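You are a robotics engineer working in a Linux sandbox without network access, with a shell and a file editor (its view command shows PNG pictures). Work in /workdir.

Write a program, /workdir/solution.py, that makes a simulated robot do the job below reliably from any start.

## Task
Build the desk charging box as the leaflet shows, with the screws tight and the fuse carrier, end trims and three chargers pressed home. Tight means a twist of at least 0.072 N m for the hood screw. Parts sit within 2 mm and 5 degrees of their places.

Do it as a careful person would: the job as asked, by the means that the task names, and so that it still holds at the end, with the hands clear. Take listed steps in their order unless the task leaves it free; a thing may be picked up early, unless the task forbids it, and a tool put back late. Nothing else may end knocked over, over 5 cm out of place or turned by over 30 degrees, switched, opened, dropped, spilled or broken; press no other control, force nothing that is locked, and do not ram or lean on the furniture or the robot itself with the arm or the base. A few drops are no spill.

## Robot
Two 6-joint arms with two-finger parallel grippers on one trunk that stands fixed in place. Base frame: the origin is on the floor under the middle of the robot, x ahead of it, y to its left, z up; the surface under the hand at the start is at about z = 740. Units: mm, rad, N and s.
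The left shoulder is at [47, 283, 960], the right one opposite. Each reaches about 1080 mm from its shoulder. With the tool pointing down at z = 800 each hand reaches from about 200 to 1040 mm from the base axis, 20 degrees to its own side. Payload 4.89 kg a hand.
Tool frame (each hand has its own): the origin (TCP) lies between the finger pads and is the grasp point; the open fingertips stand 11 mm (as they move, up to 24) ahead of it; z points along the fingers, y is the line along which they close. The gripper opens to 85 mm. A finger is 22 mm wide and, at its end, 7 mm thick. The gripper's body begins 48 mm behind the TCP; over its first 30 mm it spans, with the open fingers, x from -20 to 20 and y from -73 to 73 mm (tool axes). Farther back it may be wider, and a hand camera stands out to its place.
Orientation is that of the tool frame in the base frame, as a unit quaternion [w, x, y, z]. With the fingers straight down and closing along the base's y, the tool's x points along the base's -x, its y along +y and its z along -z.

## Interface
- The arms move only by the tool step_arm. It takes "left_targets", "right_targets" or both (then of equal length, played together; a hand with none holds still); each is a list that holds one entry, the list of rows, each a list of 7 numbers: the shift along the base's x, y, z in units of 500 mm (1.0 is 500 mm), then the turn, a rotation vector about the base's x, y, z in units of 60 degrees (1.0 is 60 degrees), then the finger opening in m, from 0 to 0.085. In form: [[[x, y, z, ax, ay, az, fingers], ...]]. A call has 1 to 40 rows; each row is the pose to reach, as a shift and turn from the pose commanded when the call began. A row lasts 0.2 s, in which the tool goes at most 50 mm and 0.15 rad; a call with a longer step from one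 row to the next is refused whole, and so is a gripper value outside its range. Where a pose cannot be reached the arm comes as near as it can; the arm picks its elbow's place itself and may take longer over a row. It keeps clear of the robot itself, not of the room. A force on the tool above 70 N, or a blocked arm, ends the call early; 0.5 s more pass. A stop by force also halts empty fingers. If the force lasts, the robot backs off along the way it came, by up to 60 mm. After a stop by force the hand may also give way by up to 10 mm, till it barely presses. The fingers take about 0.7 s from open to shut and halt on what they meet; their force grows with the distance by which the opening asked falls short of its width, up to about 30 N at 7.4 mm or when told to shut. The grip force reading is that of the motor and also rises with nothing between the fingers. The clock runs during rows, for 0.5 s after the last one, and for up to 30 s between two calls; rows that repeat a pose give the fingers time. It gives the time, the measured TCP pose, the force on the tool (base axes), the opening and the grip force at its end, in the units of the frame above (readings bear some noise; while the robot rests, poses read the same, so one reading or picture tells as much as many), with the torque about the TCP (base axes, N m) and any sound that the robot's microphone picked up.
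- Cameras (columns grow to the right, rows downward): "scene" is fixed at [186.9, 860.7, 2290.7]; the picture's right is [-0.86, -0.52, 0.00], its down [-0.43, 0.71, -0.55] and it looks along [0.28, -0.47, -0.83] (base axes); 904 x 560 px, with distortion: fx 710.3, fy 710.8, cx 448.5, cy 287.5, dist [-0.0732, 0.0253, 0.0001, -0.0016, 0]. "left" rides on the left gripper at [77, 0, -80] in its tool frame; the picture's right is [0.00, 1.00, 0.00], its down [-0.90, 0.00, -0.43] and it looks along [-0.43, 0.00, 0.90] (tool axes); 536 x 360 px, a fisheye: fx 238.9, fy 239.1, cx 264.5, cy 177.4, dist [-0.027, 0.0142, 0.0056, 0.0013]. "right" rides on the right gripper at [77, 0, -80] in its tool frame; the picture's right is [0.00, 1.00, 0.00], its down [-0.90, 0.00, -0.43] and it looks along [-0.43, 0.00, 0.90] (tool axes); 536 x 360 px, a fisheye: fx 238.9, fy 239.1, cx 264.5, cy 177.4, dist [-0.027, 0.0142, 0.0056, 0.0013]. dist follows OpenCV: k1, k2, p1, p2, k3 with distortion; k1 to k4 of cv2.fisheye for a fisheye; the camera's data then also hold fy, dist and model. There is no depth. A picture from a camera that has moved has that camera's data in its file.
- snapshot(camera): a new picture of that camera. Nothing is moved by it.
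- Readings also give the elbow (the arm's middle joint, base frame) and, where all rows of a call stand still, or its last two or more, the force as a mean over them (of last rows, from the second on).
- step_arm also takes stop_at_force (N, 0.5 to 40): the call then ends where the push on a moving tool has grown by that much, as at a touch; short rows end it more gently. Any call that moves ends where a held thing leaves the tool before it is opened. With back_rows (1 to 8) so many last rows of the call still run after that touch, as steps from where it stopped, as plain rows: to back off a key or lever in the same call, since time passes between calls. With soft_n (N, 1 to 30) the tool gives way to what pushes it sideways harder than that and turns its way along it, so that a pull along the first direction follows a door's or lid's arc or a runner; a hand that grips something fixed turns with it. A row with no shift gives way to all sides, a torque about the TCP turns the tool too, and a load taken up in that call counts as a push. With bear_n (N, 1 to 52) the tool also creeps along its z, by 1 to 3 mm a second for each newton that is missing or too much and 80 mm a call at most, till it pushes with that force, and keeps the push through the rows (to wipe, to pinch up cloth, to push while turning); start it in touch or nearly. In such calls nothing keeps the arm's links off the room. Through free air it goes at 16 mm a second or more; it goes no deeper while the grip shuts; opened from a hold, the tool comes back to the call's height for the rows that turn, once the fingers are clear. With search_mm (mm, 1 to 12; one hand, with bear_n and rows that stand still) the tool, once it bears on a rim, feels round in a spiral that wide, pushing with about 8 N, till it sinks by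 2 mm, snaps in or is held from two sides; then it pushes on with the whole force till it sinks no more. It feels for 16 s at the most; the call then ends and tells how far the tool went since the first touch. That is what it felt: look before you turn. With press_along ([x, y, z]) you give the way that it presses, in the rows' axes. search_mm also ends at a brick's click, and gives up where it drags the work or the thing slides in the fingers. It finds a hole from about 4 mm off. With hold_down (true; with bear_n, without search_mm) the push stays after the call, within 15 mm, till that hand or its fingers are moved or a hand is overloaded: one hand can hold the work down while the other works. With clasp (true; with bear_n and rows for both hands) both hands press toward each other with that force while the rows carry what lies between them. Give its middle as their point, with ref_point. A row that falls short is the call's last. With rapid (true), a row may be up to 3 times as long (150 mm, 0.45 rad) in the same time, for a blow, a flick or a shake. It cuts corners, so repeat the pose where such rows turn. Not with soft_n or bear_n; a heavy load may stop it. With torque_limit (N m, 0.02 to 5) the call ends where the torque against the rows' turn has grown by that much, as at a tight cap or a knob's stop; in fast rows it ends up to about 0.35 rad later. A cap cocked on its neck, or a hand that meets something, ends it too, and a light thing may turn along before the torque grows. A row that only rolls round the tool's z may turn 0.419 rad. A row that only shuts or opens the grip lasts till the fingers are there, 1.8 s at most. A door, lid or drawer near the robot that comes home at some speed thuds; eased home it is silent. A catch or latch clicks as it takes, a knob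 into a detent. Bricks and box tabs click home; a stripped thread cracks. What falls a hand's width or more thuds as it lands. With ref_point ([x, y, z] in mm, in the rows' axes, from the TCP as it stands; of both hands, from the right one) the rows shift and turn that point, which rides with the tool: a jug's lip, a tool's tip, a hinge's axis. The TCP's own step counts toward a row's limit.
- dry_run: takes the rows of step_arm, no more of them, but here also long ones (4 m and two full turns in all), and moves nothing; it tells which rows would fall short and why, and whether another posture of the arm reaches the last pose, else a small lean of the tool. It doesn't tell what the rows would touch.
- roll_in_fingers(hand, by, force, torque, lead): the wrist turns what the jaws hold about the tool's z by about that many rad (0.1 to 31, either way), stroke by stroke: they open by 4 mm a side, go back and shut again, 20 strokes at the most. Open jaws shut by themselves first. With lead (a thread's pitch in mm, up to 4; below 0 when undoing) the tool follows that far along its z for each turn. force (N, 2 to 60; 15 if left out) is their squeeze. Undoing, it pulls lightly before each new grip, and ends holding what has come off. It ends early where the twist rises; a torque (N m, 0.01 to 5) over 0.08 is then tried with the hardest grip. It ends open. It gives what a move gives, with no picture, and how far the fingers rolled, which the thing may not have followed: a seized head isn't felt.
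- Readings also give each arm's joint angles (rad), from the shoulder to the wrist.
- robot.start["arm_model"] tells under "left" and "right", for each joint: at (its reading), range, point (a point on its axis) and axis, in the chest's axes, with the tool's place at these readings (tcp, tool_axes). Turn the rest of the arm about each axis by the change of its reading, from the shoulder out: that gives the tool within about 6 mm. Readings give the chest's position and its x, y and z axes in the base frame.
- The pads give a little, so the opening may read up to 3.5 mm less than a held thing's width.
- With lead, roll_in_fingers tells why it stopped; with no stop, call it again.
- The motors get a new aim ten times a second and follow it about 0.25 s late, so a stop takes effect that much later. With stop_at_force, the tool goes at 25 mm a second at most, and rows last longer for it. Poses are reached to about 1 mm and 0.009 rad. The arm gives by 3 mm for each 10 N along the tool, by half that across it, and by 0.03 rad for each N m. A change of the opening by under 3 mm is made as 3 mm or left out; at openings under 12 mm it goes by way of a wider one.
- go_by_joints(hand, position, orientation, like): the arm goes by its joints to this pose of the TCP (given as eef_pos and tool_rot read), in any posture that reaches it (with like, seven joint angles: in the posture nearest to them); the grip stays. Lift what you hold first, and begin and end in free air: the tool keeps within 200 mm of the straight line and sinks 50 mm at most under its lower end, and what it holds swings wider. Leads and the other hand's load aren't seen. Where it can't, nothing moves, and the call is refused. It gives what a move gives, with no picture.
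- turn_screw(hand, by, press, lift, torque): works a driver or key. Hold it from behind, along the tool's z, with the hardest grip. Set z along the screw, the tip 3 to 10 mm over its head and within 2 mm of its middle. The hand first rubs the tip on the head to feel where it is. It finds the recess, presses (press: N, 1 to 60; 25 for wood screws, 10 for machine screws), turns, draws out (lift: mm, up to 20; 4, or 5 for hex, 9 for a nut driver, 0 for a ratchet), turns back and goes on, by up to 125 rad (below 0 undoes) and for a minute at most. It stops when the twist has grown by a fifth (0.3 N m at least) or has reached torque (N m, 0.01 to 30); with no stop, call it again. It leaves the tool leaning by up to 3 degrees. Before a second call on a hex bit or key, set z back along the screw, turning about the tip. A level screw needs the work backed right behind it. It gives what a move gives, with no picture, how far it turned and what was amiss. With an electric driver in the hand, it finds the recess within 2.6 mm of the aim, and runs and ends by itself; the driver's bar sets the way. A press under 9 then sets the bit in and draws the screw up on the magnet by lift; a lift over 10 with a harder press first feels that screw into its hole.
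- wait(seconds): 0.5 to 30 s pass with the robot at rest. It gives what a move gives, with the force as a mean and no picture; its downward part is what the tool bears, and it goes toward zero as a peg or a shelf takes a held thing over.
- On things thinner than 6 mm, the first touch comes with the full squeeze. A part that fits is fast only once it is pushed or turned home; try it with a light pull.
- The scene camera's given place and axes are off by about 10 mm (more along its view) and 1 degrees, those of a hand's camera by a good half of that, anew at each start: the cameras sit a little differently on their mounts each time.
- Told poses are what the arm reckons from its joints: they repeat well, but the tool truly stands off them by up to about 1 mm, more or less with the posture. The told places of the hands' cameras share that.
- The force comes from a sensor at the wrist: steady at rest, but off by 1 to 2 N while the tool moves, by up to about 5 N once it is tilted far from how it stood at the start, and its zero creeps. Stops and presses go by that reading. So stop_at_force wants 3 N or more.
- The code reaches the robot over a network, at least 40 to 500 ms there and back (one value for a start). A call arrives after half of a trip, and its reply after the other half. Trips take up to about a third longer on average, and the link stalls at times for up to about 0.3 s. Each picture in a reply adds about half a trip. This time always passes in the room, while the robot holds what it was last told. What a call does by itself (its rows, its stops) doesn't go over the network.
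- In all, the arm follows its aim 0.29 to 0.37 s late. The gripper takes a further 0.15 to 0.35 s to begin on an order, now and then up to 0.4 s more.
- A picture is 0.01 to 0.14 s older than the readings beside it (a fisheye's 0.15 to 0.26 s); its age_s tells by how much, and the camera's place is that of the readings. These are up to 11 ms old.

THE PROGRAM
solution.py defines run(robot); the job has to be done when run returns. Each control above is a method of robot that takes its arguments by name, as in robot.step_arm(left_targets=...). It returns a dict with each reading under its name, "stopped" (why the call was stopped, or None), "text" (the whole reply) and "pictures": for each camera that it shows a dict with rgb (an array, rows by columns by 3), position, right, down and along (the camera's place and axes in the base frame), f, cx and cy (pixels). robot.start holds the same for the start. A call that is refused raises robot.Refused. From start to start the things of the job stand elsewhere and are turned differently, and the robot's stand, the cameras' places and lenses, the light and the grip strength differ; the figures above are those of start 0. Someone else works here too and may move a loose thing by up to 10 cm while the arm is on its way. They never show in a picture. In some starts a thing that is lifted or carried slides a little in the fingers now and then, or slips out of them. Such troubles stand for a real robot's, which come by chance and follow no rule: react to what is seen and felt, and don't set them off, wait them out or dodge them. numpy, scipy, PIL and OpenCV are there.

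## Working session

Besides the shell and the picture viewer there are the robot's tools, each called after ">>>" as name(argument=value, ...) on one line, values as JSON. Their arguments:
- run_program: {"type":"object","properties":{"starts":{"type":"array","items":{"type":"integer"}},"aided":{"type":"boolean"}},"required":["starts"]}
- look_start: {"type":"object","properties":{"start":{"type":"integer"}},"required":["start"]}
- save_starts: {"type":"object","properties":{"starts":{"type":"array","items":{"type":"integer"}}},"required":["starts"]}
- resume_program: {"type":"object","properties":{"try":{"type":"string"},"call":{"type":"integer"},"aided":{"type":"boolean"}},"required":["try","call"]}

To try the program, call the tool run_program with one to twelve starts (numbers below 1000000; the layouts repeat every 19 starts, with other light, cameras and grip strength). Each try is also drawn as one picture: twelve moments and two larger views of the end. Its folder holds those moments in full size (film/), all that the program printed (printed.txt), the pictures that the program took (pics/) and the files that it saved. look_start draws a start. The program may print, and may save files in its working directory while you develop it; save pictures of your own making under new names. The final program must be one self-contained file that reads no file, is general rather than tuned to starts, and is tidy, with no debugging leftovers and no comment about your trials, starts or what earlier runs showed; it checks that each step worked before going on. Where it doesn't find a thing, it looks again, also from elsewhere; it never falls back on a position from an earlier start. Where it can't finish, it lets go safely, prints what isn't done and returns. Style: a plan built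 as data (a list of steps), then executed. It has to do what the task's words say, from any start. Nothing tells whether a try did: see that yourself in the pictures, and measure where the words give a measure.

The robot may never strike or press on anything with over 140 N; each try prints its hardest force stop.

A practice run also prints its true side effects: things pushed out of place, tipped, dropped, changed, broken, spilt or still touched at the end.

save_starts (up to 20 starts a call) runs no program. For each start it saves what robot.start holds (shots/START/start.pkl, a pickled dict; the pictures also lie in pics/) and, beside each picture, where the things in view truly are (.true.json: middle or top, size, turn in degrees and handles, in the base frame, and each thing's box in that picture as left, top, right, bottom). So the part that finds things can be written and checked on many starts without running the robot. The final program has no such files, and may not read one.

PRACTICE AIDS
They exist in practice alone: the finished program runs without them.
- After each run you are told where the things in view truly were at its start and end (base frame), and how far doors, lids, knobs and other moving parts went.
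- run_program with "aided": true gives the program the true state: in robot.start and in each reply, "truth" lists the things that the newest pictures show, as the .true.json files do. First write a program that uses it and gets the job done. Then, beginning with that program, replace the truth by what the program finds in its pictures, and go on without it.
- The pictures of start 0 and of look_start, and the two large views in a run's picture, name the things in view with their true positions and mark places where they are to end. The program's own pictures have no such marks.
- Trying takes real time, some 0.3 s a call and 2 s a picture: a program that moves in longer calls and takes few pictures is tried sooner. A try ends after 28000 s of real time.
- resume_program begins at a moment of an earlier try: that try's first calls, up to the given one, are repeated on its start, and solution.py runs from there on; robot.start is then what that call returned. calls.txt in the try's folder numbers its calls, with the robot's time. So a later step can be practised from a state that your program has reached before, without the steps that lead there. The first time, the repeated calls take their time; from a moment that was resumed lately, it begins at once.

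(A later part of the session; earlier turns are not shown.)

View /workdir/pics/a.png

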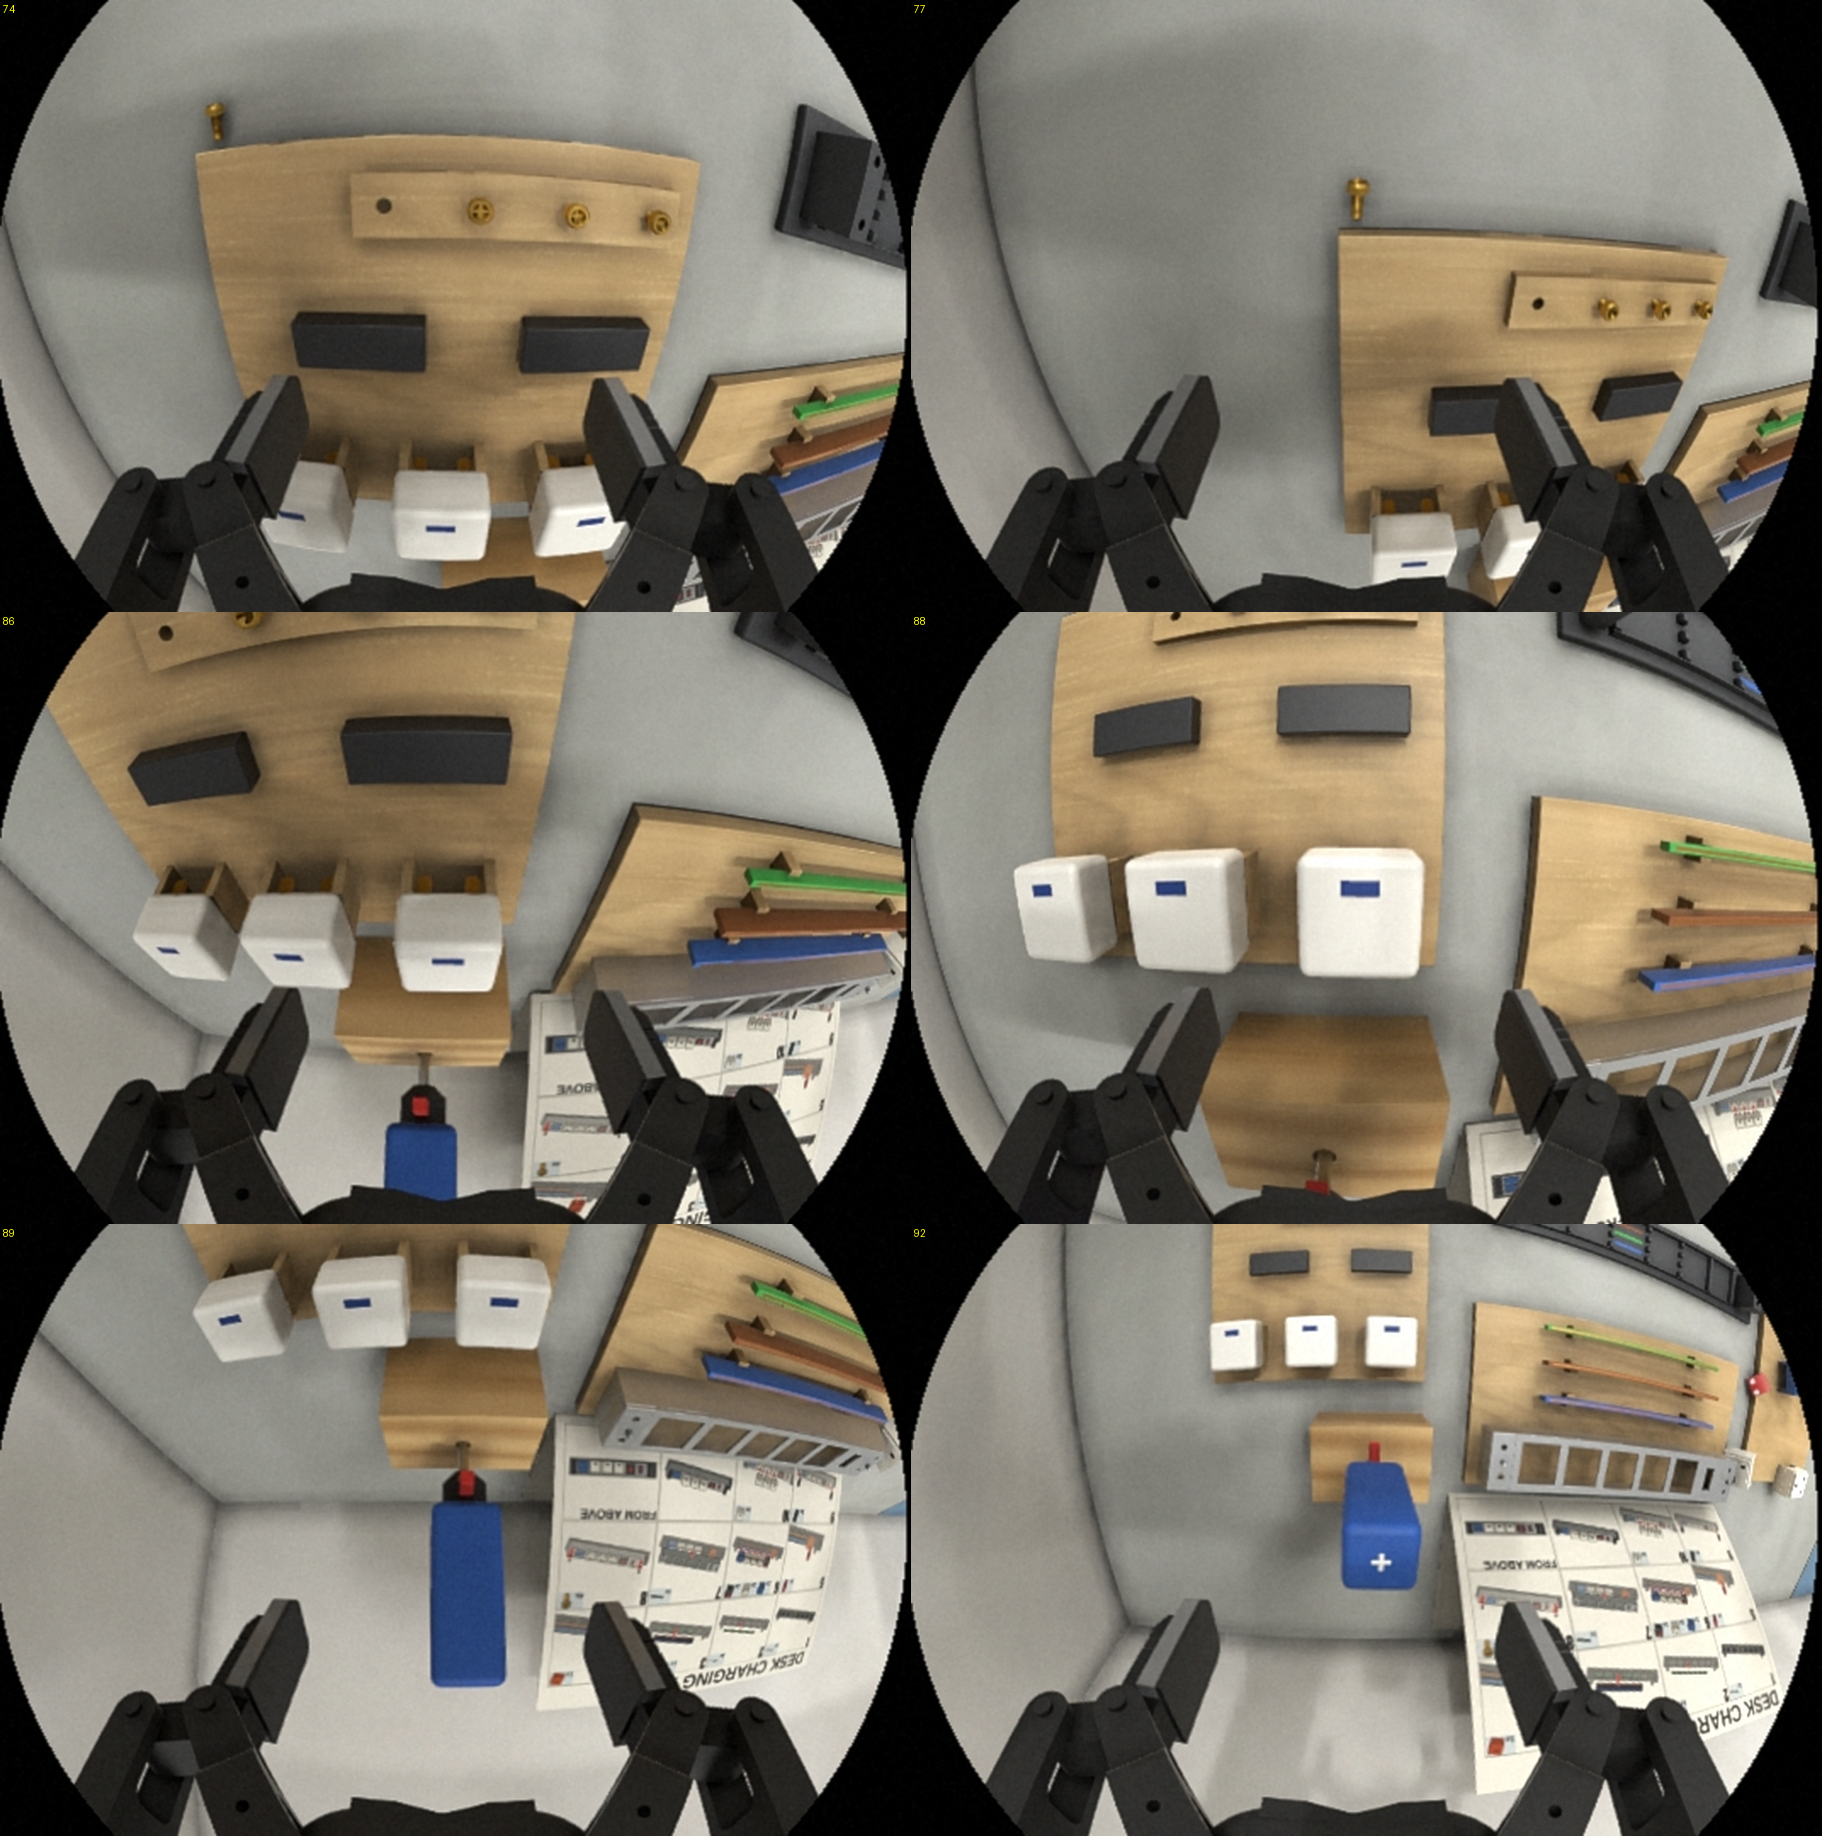

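```bash
cd /workdir; cat > dev/camlib.py <<'E'
import numpy as np, pickle, glob, cv2
from scipy.spatial.transform import Rotation as Rot
class Cam:
    def __init__(s, pic, corr=np.zeros(6)):
        s.rgb = pic['rgb']; s.pic = pic
        R = np.column_stack([pic['right'], pic['down'], pic['along']]).astype(float)
        u, _, vt = np.linalg.svd(R); s.R0 = u @ vt; s.p0 = np.array(pic['position'], float)
        s.f = np.array([pic['f'], pic['fy']]); s.c = np.array([pic['cx'], pic['cy']]); s.k = np.array(pic['dist'], float)
        s.set(corr)
    def set(s, corr):
        s.R = s.R0 @ Rot.from_rotvec(corr[3:6]).as_matrix(); s.p = s.p0 + s.R0 @ corr[:3]
    def projc(s, c):
        r = np.hypot(c[..., 0], c[..., 1]) + 1e-9; t = np.arctan2(r, c[..., 2]); t2 = t * t; k = s.k
        d = t * (1 + t2 * (k[0] + t2 * (k[1] + t2 * (k[2] + t2 * k[3]))))
        return c[..., :2] * (d / r)[..., None] * s.f + s.c
    def proj(s, P): return s.projc((np.asarray(P, float) - s.p) @ s.R)
    def rayc(s, uv):
        m = (np.asarray(uv, float) - s.c) / s.f; d = np.hypot(m[..., 0], m[..., 1]) + 1e-9; t = d.copy(); k = s.k
        for _ in range(8):
            t2 = t * t; t = d / (1 + t2 * (k[0] + t2 * (k[1] + t2 * (k[2] + t2 * k[3]))))
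        return np.concatenate([m * (np.sin(t) / d)[..., None], np.cos(t)[..., None]], -1)
    def ray(s, uv): return s.rayc(uv) @ s.R.T
    def hit(s, uv, z):
        r = s.ray(uv); return s.p + r * ((z - s.p[2]) / r[..., 2])[..., None]
    def plane(s, o, eu, ev, us, vs):
        P = np.asarray(o, float) + us[None, :, None] * np.asarray(eu, float) + vs[:, None, None] * np.asarray(ev, float)
        uv = s.proj(P).astype(np.float32)
        return cv2.remap(s.rgb, uv[..., 0], uv[..., 1], cv2.INTER_CUBIC)
def load(run):
    return [pickle.load(open(f, 'rb')) for f in sorted(glob.glob(run + '/v*.pkl'))]
def triangulate(cams, uvs):
    A = np.zeros((3, 3)); b = np.zeros(3)
    for c, uv in zip(cams, uvs):
        r = c.ray(np.array(uv, float)); M = np.eye(3) - np.outer(r, r); A += M; b += M @ c.p
    return np.linalg.solve(A, b)
E
cat > dev/ba.py <<'E'
import sys; sys.path.insert(0,'/workdir/dev')
from camlib import *
from scipy.optimize import least_squares
run=sys.argv[1]; V=load(run)
sift=cv2.SIFT_create(contrastThreshold=0.015)
res={}
for hand in ('left','right'):
    idx=[i for i,v in enumerate(V) if v['cam']==hand]
    if len(idx)<5: continue
    C={i:Cam(V[i]['pic']) for i in idx}
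    stack=np.array([cv2.cvtColor(C[i].rgb,cv2.COLOR_RGB2GRAY) for i in idx])
    mask=cv2.erode((np.percentile(stack,85,axis=0)>75).astype(np.uint8),np.ones((13,13)))
    F={}
    for i in idx:
        g=cv2.cvtColor(C[i].rgb,cv2.COLOR_RGB2GRAY)
        k,d=sift.detectAndCompute(g,mask)
        uv=np.array([p.pt for p in k])-0.25; sz=np.array([p.size for p in k]); ok=sz<6
        F[i]=(uv[ok],d[ok],C[i].rayc(uv[ok]))
    M=[]
    bf=cv2.BFMatcher()
    for a in idx:
        for b in idx:
            if b<=a or not 25<np.linalg.norm(C[a].p-C[b].p)<300: continue
            for m,n in bf.knnMatch(F[a][1],F[b][1],k=2):
                if m.distance<0.7*n.distance: M.append((a,b,*F[a][0][m.queryIdx],*F[b][0][m.trainIdx]))
    M=np.array(M); ia=M[:,0].astype(int); ib=M[:,1].astype(int)
    R0=np.zeros((len(V),3,3)); p0=np.zeros((len(V),3))
    for i in idx: R0[i]=C[i].R0; p0[i]=C[i].p0
    c0=C[idx[0]]; f0=c0.f.copy(); cc0=c0.c.copy(); k0=c0.k.copy()
    def err(x):
        if len(x)>6: c0.f=f0*(1+x[6]); c0.c=cc0+x[7:9]; c0.k=k0+np.array([x[9],0,0,0])
        R=R0@Rot.from_rotvec(x[3:6]).as_matrix(); p=p0+R0@x[:3]
        ra=np.einsum('nij,nj->ni',R[ia],c0.rayc(M[:,2:4])); rb=np.einsum('nij,nj->ni',R[ib],c0.rayc(M[:,4:6]))
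        b=p[ib]-p[ia]; b/=np.linalg.norm(b,axis=1)[:,None]
        e=np.einsum('ni,ni->n',np.cross(ra,rb),b)
        return 239*e/np.sqrt((np.cross(ra,b)**2).sum(1)+(np.cross(rb,b)**2).sum(1))
    x=np.zeros(6)
    for sc in (4,1.5,0.5):
        x=least_squares(err,x,loss='cauchy',f_scale=sc,x_scale=[1,1,1,.005,.005,.005]).x
    e=err(x); print(hand,len(M),x[:3].round(2),np.degrees(x[3:]).round(3),'inl',(abs(e)<1).mean().round(2),'med',np.median(abs(e)).round(3))
    res[hand]=x
    y=least_squares(err,np.r_[x,0,0,0,0],loss='cauchy',f_scale=.5,x_scale=[1,1,1,.005,.005,.005,.005,1,1,.01]).x
    e=err(y); print('  intr',y[:3].round(2),np.degrees(y[3:6]).round(3),y[6:].round(4),'inl',(abs(e)<1).mean().round(2),'med',np.median(abs(e)).round(3))
pickle.dump(res,open(run+'/corr.pkl','wb'))
E
time python3 dev/ba.py runs/004_start0
```

```text
left 16710 [-0.86 -1.06  1.81] [ 0.107 -0.036 -0.326] inl 0.3 med 21.39
  intr [-0.92 -1.41  1.7 ] [ 0.169 -0.233 -0.308] [ 0.0025 -0.8289 -0.4866 -0.0014] inl 0.3 med 21.393
right 10608 [1.04 1.04 0.85] [-0.068  0.082 -0.287] inl 0.3 med 15.066
  intr [ 0.9   1.11 -0.14] [-0.006 -0.045 -0.294] [ 0.0047 -0.6528 -0.2401 -0.0014] inl 0.3 med 15.022
real	0m10.424s
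user	0m16.539s
sys	0m0.668s
```

```bash
cd /workdir; cat > dev/ortho.py <<'E'
import sys; sys.path.insert(0,'/workdir/dev')
from camlib import *
from PIL import Image, ImageDraw
def grid_img(img, us, vs, step=10, label=''):
    im=Image.fromarray(img); d=ImageDraw.Draw(im,'RGBA')
    for u in np.arange(np.ceil(min(us)/step)*step,max(us),step):
        x=(u-us[0])/(us[1]-us[0]); d.line([(x,0),(x,len(vs))],fill=(255,255,0,50)); d.text((x+1,0),'%g'%u,fill=(255,255,0,255))
    for v in np.arange(np.ceil(min(vs)/step)*step,max(vs),step):
        y=(v-vs[0])/(vs[1]-vs[0]); d.line([(0,y),(len(us),y)],fill=(255,255,0,50)); d.text((0,y+1),'%g'%v,fill=(255,255,0,255))
    d.text((30,12),label,fill=(0,255,255,255))
    return im
def tile(ims,cols,out):
    w=max(i.size[0] for i in ims);h=max(i.size[1] for i in ims)
    W=Image.new('RGB',(w*cols,h*((len(ims)+cols-1)//cols)))
    for i,im in enumerate(ims): W.paste(im,((i%cols)*w,(i//cols)*h))
    W.save(out)
def cams(run):
    V=load(run); corr=pickle.load(open(run+'/corr.pkl','rb'))
    return V,[Cam(v['pic'],corr[v['cam']]) if v['cam']!='scene' else None for v in V]
E
python3 - <<'E'
import sys; sys.path.insert(0,'/workdir/dev')
from ortho import *
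V,C=cams('/workdir/runs/004_start0')
us=np.arange(700,830,.4); vs=np.arange(400,260,-.4)
ims=[grid_img(C[i].plane([0,0,793],[1,0,0],[0,1,0],us,vs),us,vs,20,str(i)) for i in (0,1,4,5,6,9,10,11,12,19,20,21)]
tile(ims,4,'/workdir/pics/a.png')
E
```

```text
(no output)
```

View /workdir/pics/a.png

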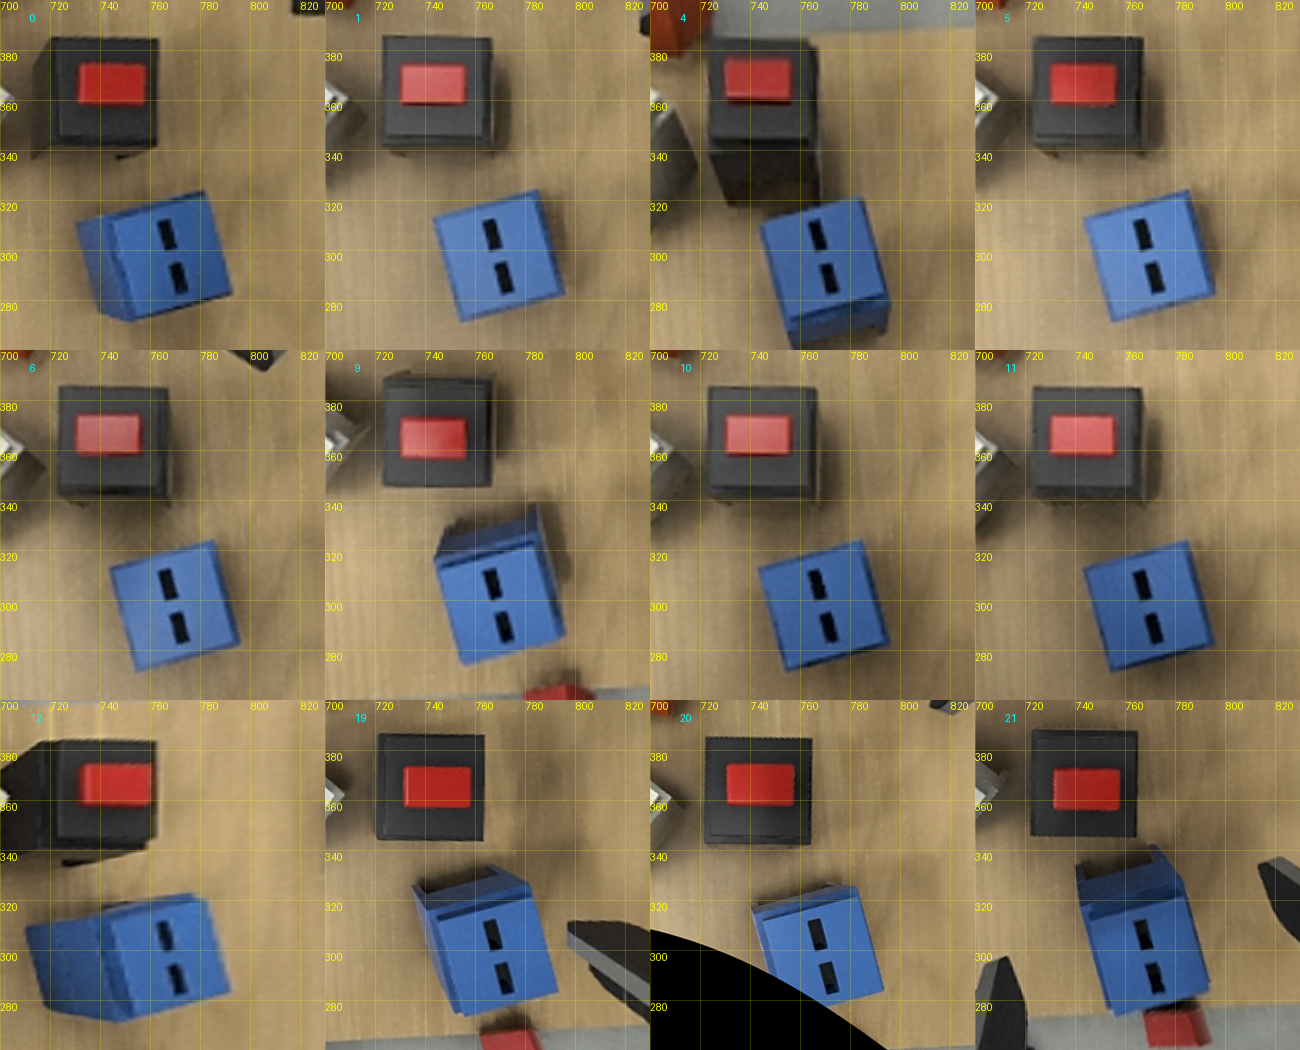

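```bash
cd /workdir; python3 dev/ba.py runs/003_start1; python3 - <<'E'
import pickle, numpy as np, cv2
from scipy.spatial.transform import Rotation as Rot
from PIL import Image
ims=[]
for s in range(19):
    d=pickle.load(open(f'shots/{s}/start.pkl','rb'))
    out=[s]
    for c in ('left','right'):
        p=d['pictures'][c]; q=d[c+'_tool_rot']; R=Rot.from_quat(q[1:]+q[:1]).as_matrix()
        out+=[(R.T@(p['position']-d[c+'_eef_pos'])).round(1), (R.T@p['along']).round(3)]
        if s<8: ims.append(p['rgb'][195:360,40:500])
    print(*out, d['arm_model']['left']['point'][0])
W=np.vstack([np.hstack(ims[i:i+4]) for i in range(0,16,4)])
Image.fromarray((255*(W/255.)**0.5).astype(np.uint8)).save('pics/a.png')
E
```

```text
left 2299 [ 5.35 -4.66 -9.77] [-0.301  0.182  0.058] inl 0.53 med 0.767
  intr [ 2.97 -5.45  1.16] [ 1.536 -0.019 -0.033] [ 0.1475 -0.6851 -0.716  -0.0794] inl 0.53 med 0.807
0 [ 77.    0.  -79.7] [-0.43   0.     0.903] [ 77.5  -0.9 -80.9] [-0.429  0.001  0.903] [60.0, 420.0, 0.0]
1 [ 76.8  -0.3 -79.4] [-0.43  -0.001  0.903] [ 77.5  -1.  -81. ] [-0.43  -0.001  0.903] [60.0, 420.0, 0.0]
2 [ 76.8   0.  -79.8] [-0.43  -0.001  0.903] [ 77.5  -0.7 -80.8] [-0.43  -0.     0.903] [60.0, 420.0, 0.0]
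3 [ 76.9   0.1 -79.4] [-0.43   0.002  0.903] [ 76.9   1.  -80.4] [-0.431  0.001  0.902] [60.0, 420.0, 0.0]
4 [ 77.2   0.2 -79.4] [-0.431 -0.002  0.902] [ 77.3   1.5 -80.8] [-0.43  -0.002  0.903] [60.0, 420.0, 0.0]
5 [ 76.8  -0.4 -79.4] [-0.429  0.001  0.903] [ 77.1  -0.9 -80.6] [-0.43   0.     0.903] [60.0, 420.0, 0.0]
6 [ 77.   -0.3 -79.1] [-0.431 -0.001  0.903] [ 77.1  -1.1 -80.8] [-0.43  -0.001  0.903] [60.0, 420.0, 0.0]
7 [ 77.   -0.1 -79.6] [-0.43  -0.001  0.903] [ 77.9  -0.1 -80.6] [-0.429 -0.001  0.903] [60.0, 420.0, 0.0]
8 [ 77.1  -0.2 -79.4] [-0.431  0.     0.902] [ 77.8  -1.3 -80.7] [-0.431 -0.001  0.903] [60.0, 420.0, 0.0]
9 [ 77.   -0.  -79.6] [-0.429 -0.     0.903] [ 77.8  -0.5 -80.6] [-0.43  -0.     0.903] [60.0, 420.0, 0.0]
10 [ 76.9  -0.4 -79.6] [-0.431  0.002  0.902] [ 77.8   0.2 -80.7] [-0.429  0.002  0.903] [60.0, 420.0, 0.0]
11 [ 76.8   0.4 -79.3] [-0.43  -0.     0.903] [ 76.4   1.2 -81.2] [-0.43  -0.     0.903] [60.0, 420.0, 0.0]
12 [ 77.    0.2 -79.4] [-0.429 -0.     0.903] [ 78.2   0.  -80.5] [-0.43   0.     0.903] [60.0, 420.0, 0.0]
13 [ 76.8  -0.2 -79.5] [-0.431 -0.001  0.903] [ 76.3  -0.7 -80.5] [-0.43  -0.002  0.903] [60.0, 420.0, 0.0]
14 [ 77.4   0.2 -79.8] [-0.431 -0.     0.902] [ 76.8   0.8 -80.8] [-0.431  0.     0.902] [60.0, 420.0, 0.0]
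15 [ 77.1  -0.  -79.6] [-0.43  -0.     0.903] [ 77.9  -0.  -80.7] [-0.43  -0.001  0.903] [60.0, 420.0, 0.0]
16 [ 75.8  -0.1 -77.9] [-0.43   0.001  0.903] [ 75.8   0.1 -80.7] [-0.431  0.001  0.902] [60.0, 420.0, 0.0]
17 [ 76.8   0.1 -79.5] [-0.431 -0.001  0.902] [ 77.7   0.8 -80.6] [-0.431 -0.001  0.902] [60.0, 420.0, 0.0]
18 [ 77.1   0.2 -79.8] [-0.43   0.001  0.903] [ 78.2   0.1 -80.7] [-0.431  0.001  0.902] [60.0, 420.0, 0.0]
```

View /workdir/pics/a.png

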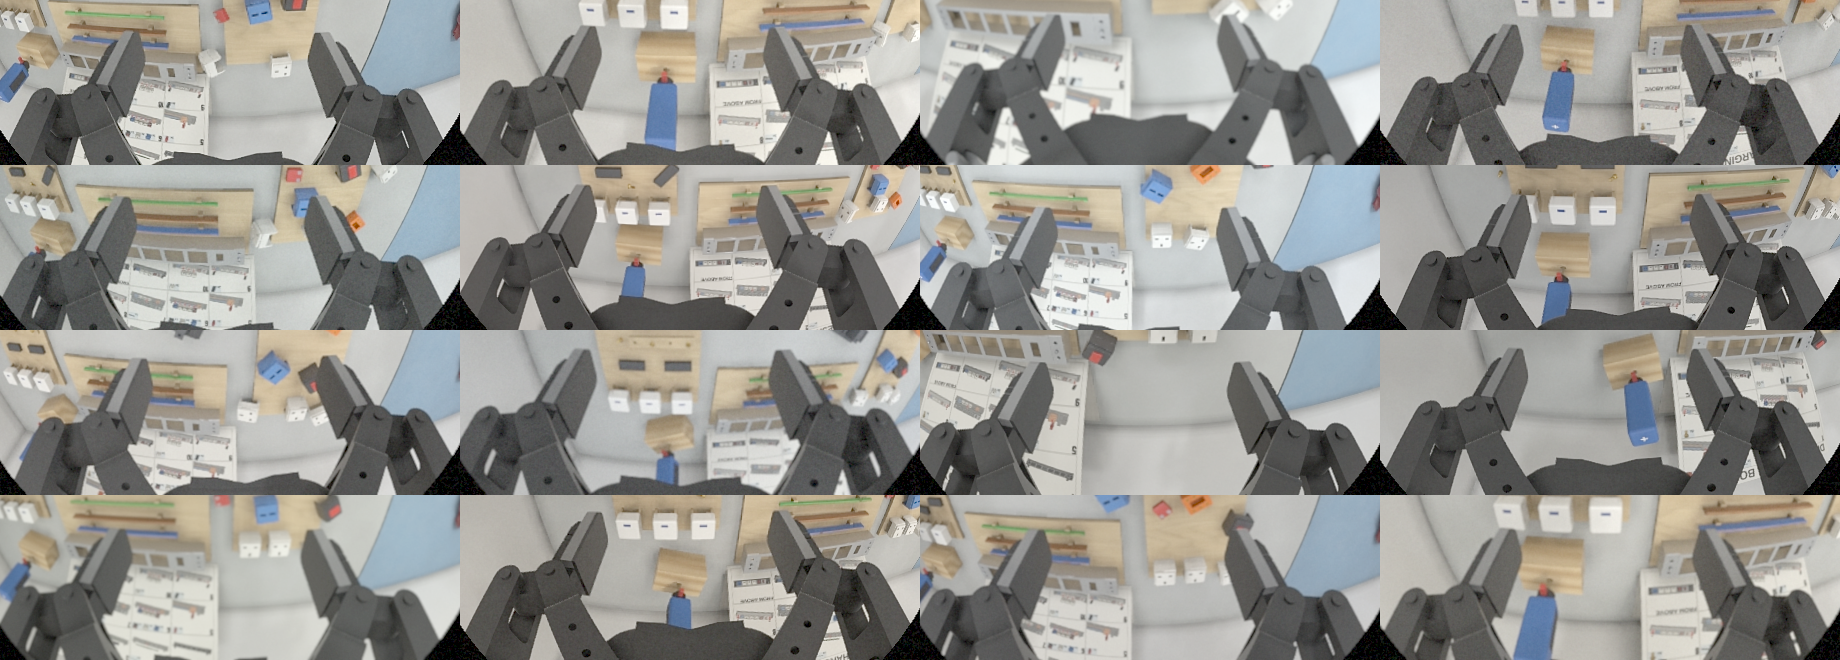

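```bash
cd /workdir; python3 - <<'E'
import sys; sys.path.insert(0,'/workdir/dev')
from camlib import *
V=load('runs/004_start0')
for i,v in enumerate(V[:-1]):
    if i%4: continue
    p=v['pic']; q=v['q']; R=Rot.from_quat(q[1:]+q[:1]).as_matrix()
    Rc=np.column_stack([p['right'],p['down'],p['along']])
    print(i,v['cam'],v['p'],(R.T@(p['position']-v['p'])).round(1), (R.T@p['along']).round(3),(R.T@p['right']).round(3), v['j'], p['age_s'])
E
```

```text
0 left [745.6, 300.0, 906.6] [ 77.3   0.2 -79.4] [-0.43   0.     0.903] [ 0.001  1.    -0.   ] [-0.021, 0.569, 0.0, 1.447, 2.018, 1.571, -0.021] 0.175
4 left [779.8, 265.3, 906.4] [ 76.9   0.2 -79.3] [-0.43   0.001  0.903] [ 0.002  1.    -0.001] [0.028, 0.661, 0.0, 1.293, 1.95, 1.569, 1.599] 0.171
8 left [775.2, 304.9, 910.7] [ 76.8  -0.2 -79.4] [-0.43  -0.     0.903] [0.002 1.    0.001] [0.014, 0.703, 0.0, 1.185, 1.763, 1.691, -0.757] 0.171
12 left [694.6, 300.0, 885.6] [ 77.   -0.3 -79.3] [-0.429  0.     0.903] [ 0.  1. -0.] [-0.024, 0.414, 0.0, 1.918, 2.681, 1.562, -0.019] 0.199
16 left [720.9, 358.2, 824.5] [ 77.4  -0.1 -79.3] [-0.429  0.001  0.903] [ 0.001  1.    -0.001] [-0.108, 0.607, 0.0, 1.63, 2.236, 1.574, -0.106] 0.183
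20 left [759.1, 407.4, 825.5] [ 76.9   0.2 -79.5] [-0.43   0.003  0.903] [ 0.001  1.    -0.002] [-0.175, 0.674, 0.0, 1.51, 2.185, 1.573, 1.045] 0.19
24 left [784.1, 254.8, 825.0] [ 76.9  -0.3 -79.6] [-0.429  0.     0.903] [0. 1. 0.] [0.042, 0.763, 0.0, 1.342, 2.103, 1.567, -1.176] 0.193
28 left [954.1, 202.2, 824.9] [ 76.9  -0.1 -79.6] [-0.428  0.002  0.904] [ 0.002  1.    -0.001] [0.093, 1.422, 0.0, 0.038, 1.463, 1.571, 0.033] 0.19
32 left [939.8, 403.4, 824.8] [ 77.3   0.2 -79.4] [-0.431  0.002  0.902] [ 0.002  1.    -0.001] [-0.134, 1.133, 0.0, 0.627, 1.758, 1.569, 1.086] 0.198
36 left [738.1, 90.2, 805.7] [ 76.7  -0.2 -79.3] [-0.429  0.003  0.903] [ 0.002  1.    -0.002] [0.272, 0.81, 0.0, 1.314, 2.128, 1.569, 0.269] 0.186
40 left [724.2, -109.9, 805.6] [ 77.3  -0.2 -79.2] [-0.43   0.002  0.903] [ 0.002  1.    -0.001] [0.515, 1.045, 0.0, 0.853, 1.899, 1.569, 0.513] 0.173
44 left [638.4, -79.7, 820.4] [ 77.   -0.1 -79.7] [-0.428  0.001  0.904] [-0.     1.    -0.002] [0.614, 0.761, 0.0, 1.545, 2.669, 1.817, 0.571] 0.193
48 left [684.1, 170.6, 834.5] [ 77.1   0.  -79.4] [-0.431 -0.     0.902] [0.001 1.    0.001] [0.18, 0.607, 0.0, 1.597, 2.204, 1.573, -1.391] 0.197
52 left [869.6, 109.9, 824.3] [ 76.9   0.1 -79.6] [-0.428  0.001  0.904] [ 0.001  1.    -0.001] [0.211, 1.084, 0.0, 0.726, 1.81, 1.573, 0.209] 0.179
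56 left [805.0, -15.0, 838.3] [ 77.   -0.3 -79.4] [-0.429  0.003  0.903] [ 0.001  1.    -0.002] [0.421, 0.913, 0.0, 1.199, 2.513, 1.744, 0.389] 0.188
60 right [685.2, -330.4, 907.4] [ 77.6  -0.9 -80.9] [-0.429  0.001  0.903] [ 0.001  1.    -0.   ] [-0.072, 0.431, 0.0, 1.663, 2.096, 1.571, -0.072] 0.212
64 right [720.3, -364.5, 905.9] [ 77.9   0.7 -80.8] [-0.431 -0.     0.902] [0.002 1.    0.001] [-0.119, 0.499, 0.0, 1.564, 2.063, 1.573, -1.693] 0.203
68 right [720.2, -295.2, 906.9] [ 76.2  -1.  -80.9] [-0.43   0.     0.903] [0.003 1.    0.001] [-0.014, 0.517, 0.0, 1.532, 2.051, 1.569, 1.557] 0.23
72 right [705.8, -247.6, 822.3] [ 78.1   0.1 -80.8] [-0.431  0.001  0.903] [ 0.001  1.    -0.001] [0.059, 0.616, 0.0, 1.621, 2.243, 1.571, -1.169] 0.226
76 right [705.8, -402.6, 822.5] [ 76.2  -0.8 -80.7] [-0.429  0.     0.903] [0.001 1.    0.   ] [-0.183, 0.574, 0.0, 1.696, 2.278, 1.569, 1.035] 0.226
80 right [790.9, -301.9, 821.8] [ 77.5  -1.  -80.8] [-0.43   0.001  0.903] [ 0.001  1.    -0.   ] [-0.021, 0.761, 0.0, 1.356, 2.117, 1.571, -0.019] 0.227
84 right [761.8, -354.7, 822.0] [ 78.    0.2 -81. ] [-0.43   0.002  0.903] [ 0.001  1.    -0.002] [-0.099, 0.688, 0.0, 1.494, 2.185, 1.571, -1.321] 0.225
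88 right [847.7, -295.1, 841.7] [ 77.6  -1.  -80.7] [-0.429  0.001  0.903] [ 0.001  1.    -0.   ] [-0.01, 0.969, 0.0, 0.871, 1.672, 1.576, -0.007] 0.227
92 right [904.5, -320.1, 1068.3] [ 77.6  -1.4 -80.8] [-0.429  0.002  0.903] [ 0.001  1.    -0.002] [-0.04, 1.108, 0.0, 0.042, 1.157, 1.573, -0.042] 0.206
```

```bash
cd /workdir
python3 - <<'E'
import sys; sys.path.insert(0,'/workdir/dev')
from ortho import *
V,C=cams('/workdir/runs/004_start0')
a=np.radians(-94); ex=np.array([np.cos(a),np.sin(a),0]); ey=np.array([-np.sin(a),np.cos(a),0]); o=np.array([672,4,740.])
def g(i): return (255*np.clip(i/140.,0,1)**0.9).astype(np.uint8)
vs=np.arange(40,-40,-.25)
ims=[]
for i,z in ((34,44),(35,12),(37,12),(39,12),(40,12),(41,44)):
    c=(C[i].p-o); cx=c@ex; print(i,cx,c@ey,c[2])
    us=np.arange(round(cx,-1)-70,round(cx,-1)+70,.25)
    ims.append(grid_img(g(C[i].plane(o+[0,0,z],ex,ey,us,vs)),us,vs,10,f'{i} z={z}'))
tile(ims,3,'/workdir/pics/a.png')
E
```

```text
34 -184.00338380093095 -17.152921542594747 141.51009237854566
35 -133.51056209263535 -16.632838561572765 142.4128676946766
37 -34.15875352252239 -16.701362750969356 142.51482307526373
39 65.6673136975141 -16.43881231945491 142.31545987184154
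40 116.14449856544445 -17.2183353322198 142.71528863714468
41 166.83022393444278 -16.68211756524236 142.41521311593738
```

View /workdir/pics/a.png

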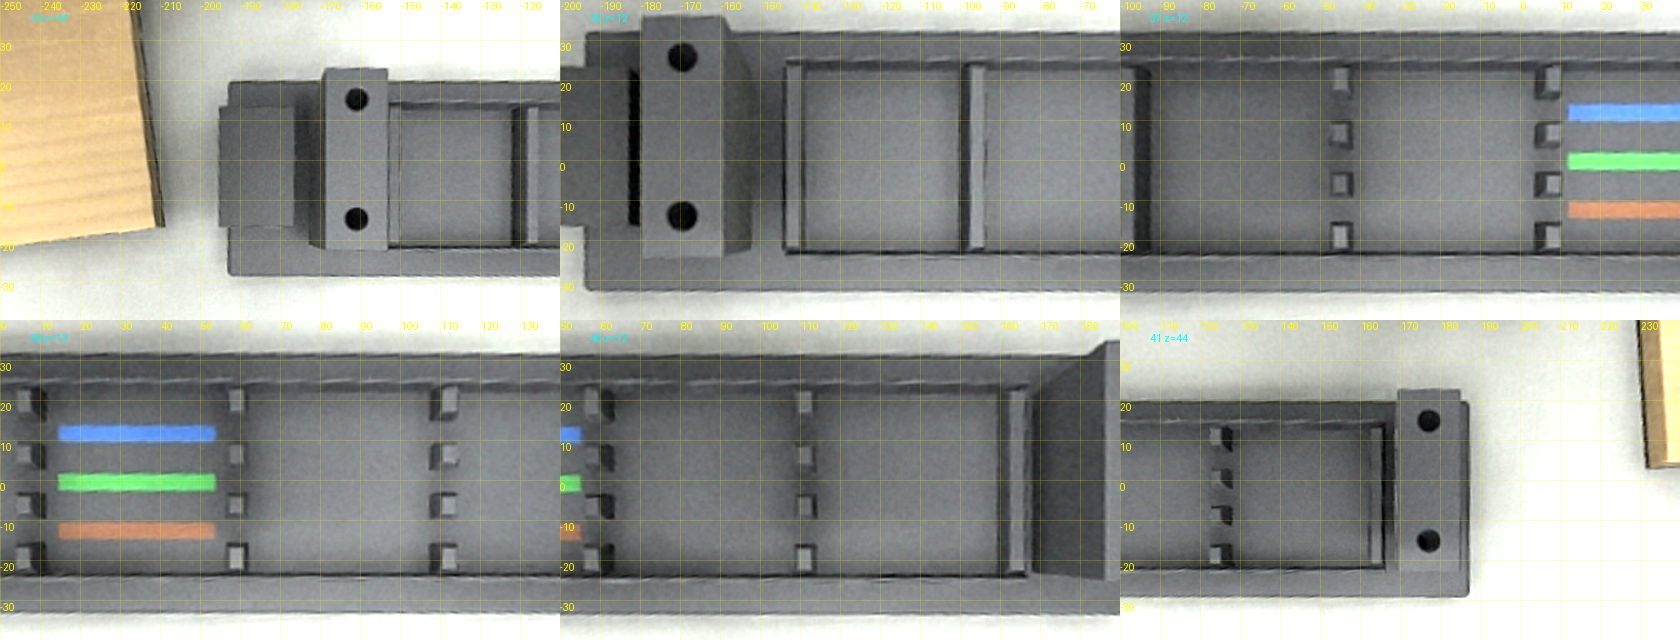

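```bash
cd /workdir; python3 - <<'E'
import sys; sys.path.insert(0,'/workdir/dev')
from ortho import *
V,C=cams('/workdir/runs/004_start0')
def g(i): return (255*np.clip(i/130.,0,1)**0.8).astype(np.uint8)
ims=[]
for i,b in ((47,(130,100,370,230)),(45,(150,100,390,230)),(49,(170,40,410,170)),(50,(170,0,410,130)),(48,(170,110,410,240)),(51,(170,100,410,230))):
    im=Image.fromarray(g(C[i].rgb)).crop(b).resize((840,455),Image.BICUBIC); ImageDraw.Draw(im).text((3,3),str(i),fill=(255,0,0)); ims.append(im)
tile(ims,2,'/workdir/pics/a.png')
E
```

```text
(no output)
```

View /workdir/pics/a.png

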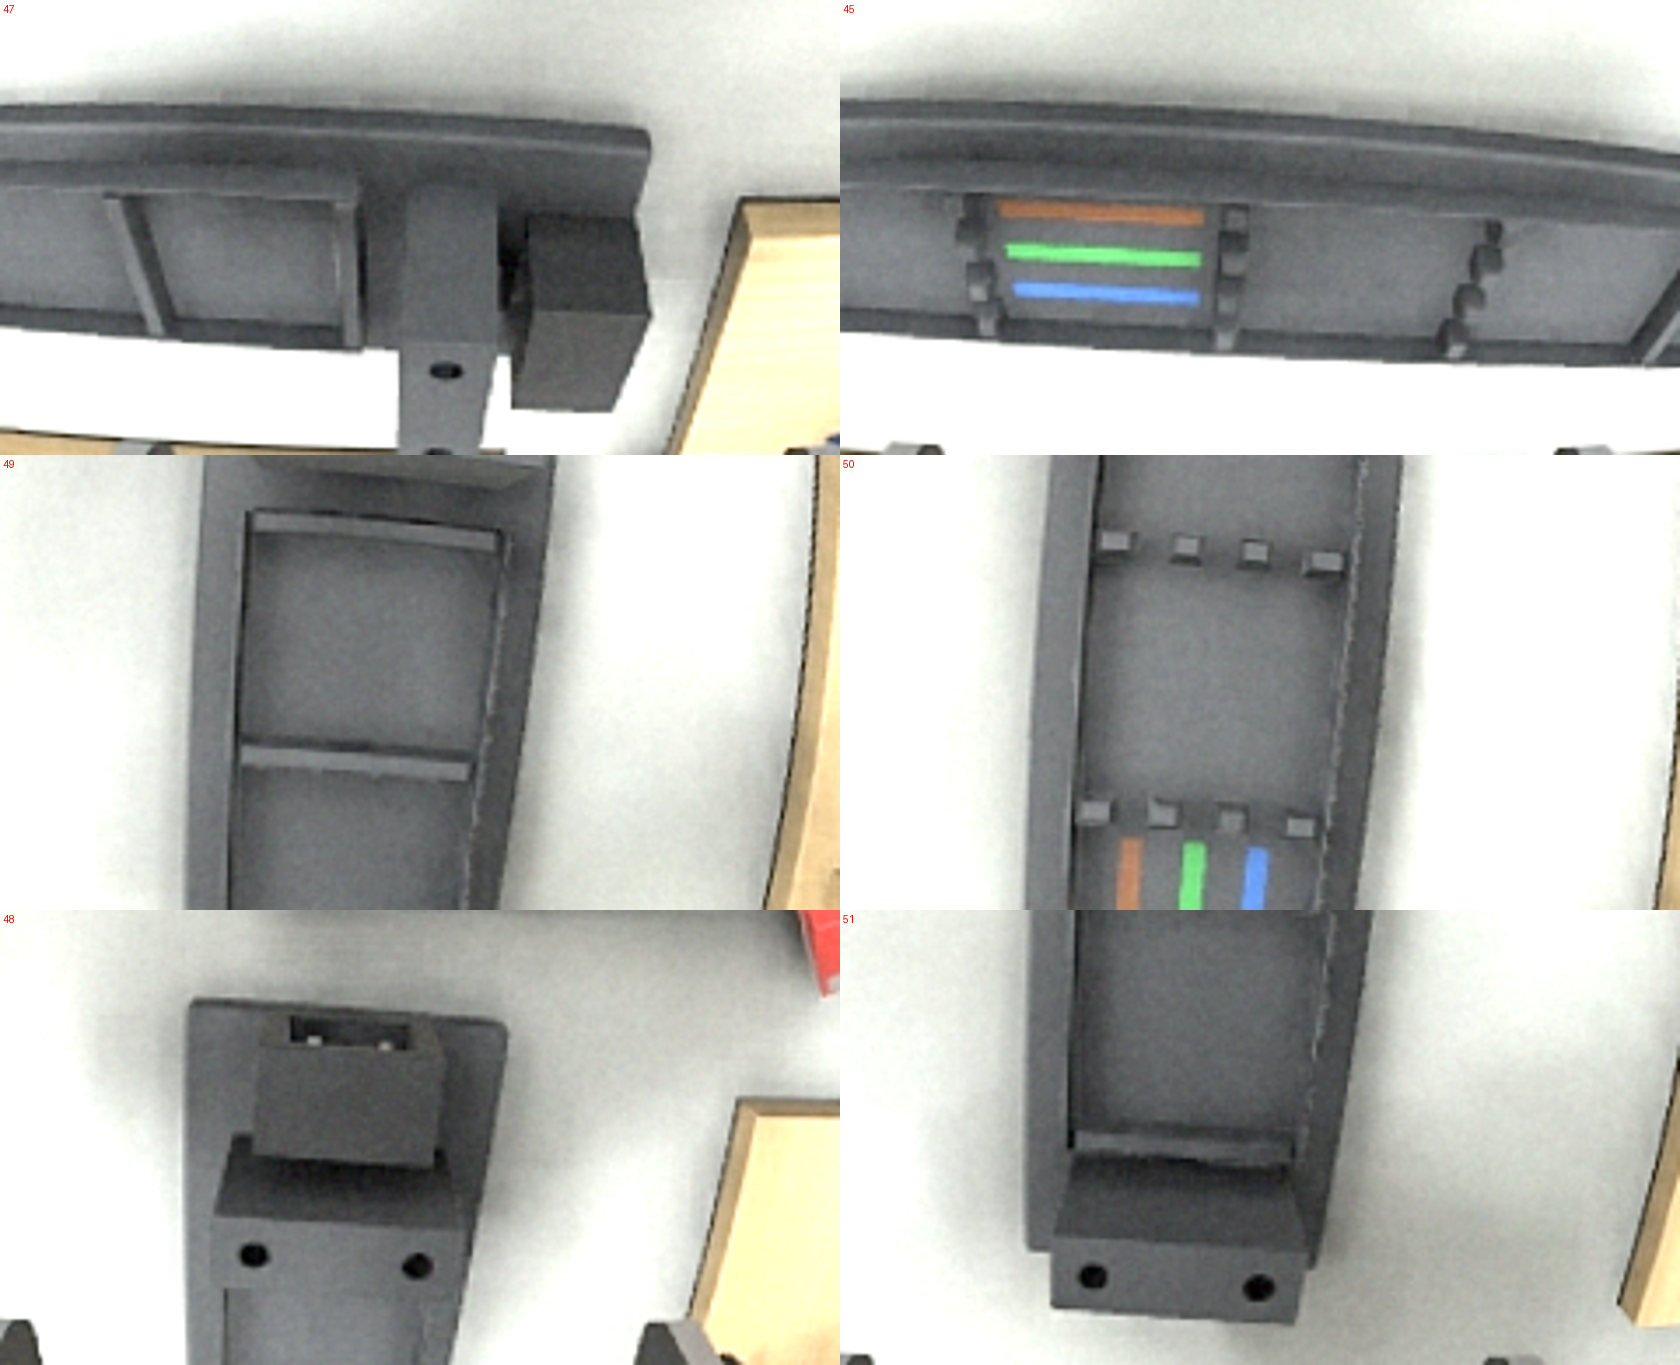

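```bash
cd /workdir; cat >> dev/ortho.py <<'E'
def frame(c,yaw):
    a=np.radians(yaw); return np.array(c,float),np.array([np.cos(a),np.sin(a),0]),np.array([-np.sin(a),np.cos(a),0]),np.array([0,0,1.])
def zoom(c,P,half,size=420,gamma=1,gain=1):
    """virtual pinhole looking at P, up = base z"""
    w=np.asarray(P,float)-c.p; w/=np.linalg.norm(w); r=np.cross(w,[0,0,1.]) if abs(w[2])<.97 else np.cross(w,[1.,0,0]); r/=np.linalg.norm(r); u=np.cross(r,w)
    us=np.linspace(-half,half,size)
    return Image.fromarray((255*np.clip(gain*c.plane(P,r,u,us,-us)/255.,0,1)**gamma).astype(np.uint8))
E
python3 - <<'E'
import sys; sys.path.insert(0,'/workdir/dev')
from ortho import *
V,C=cams('/workdir/runs/004_start0')
o,ex,ey,ez=frame([933,-15,798],-90)
vs=np.arange(35,-35,-.2)
ims=[]
for i,u0 in ((57,-190),(57,-100),(94,20),(93,100)):
    us=np.arange(u0,u0+90,.2)
    ims.append(grid_img(C[i].plane(o,ex,ey,us,vs),us,vs,10,f'{i}'))
for i,P in ((28,[918,203,768]),(30,[918,203,768]),(34,[676,358,772]),(22,[744,365,774]),(13,[685,438,761]),(16,[685,438,761]),(25,[797,226,756]),(27,[797,226,756])):
    ims.append(zoom(C[i],P,38 if P[2]>757 else 25,350,.8))
tile(ims,4,'/workdir/pics/a.png')
E
```

```text
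(no output)
```

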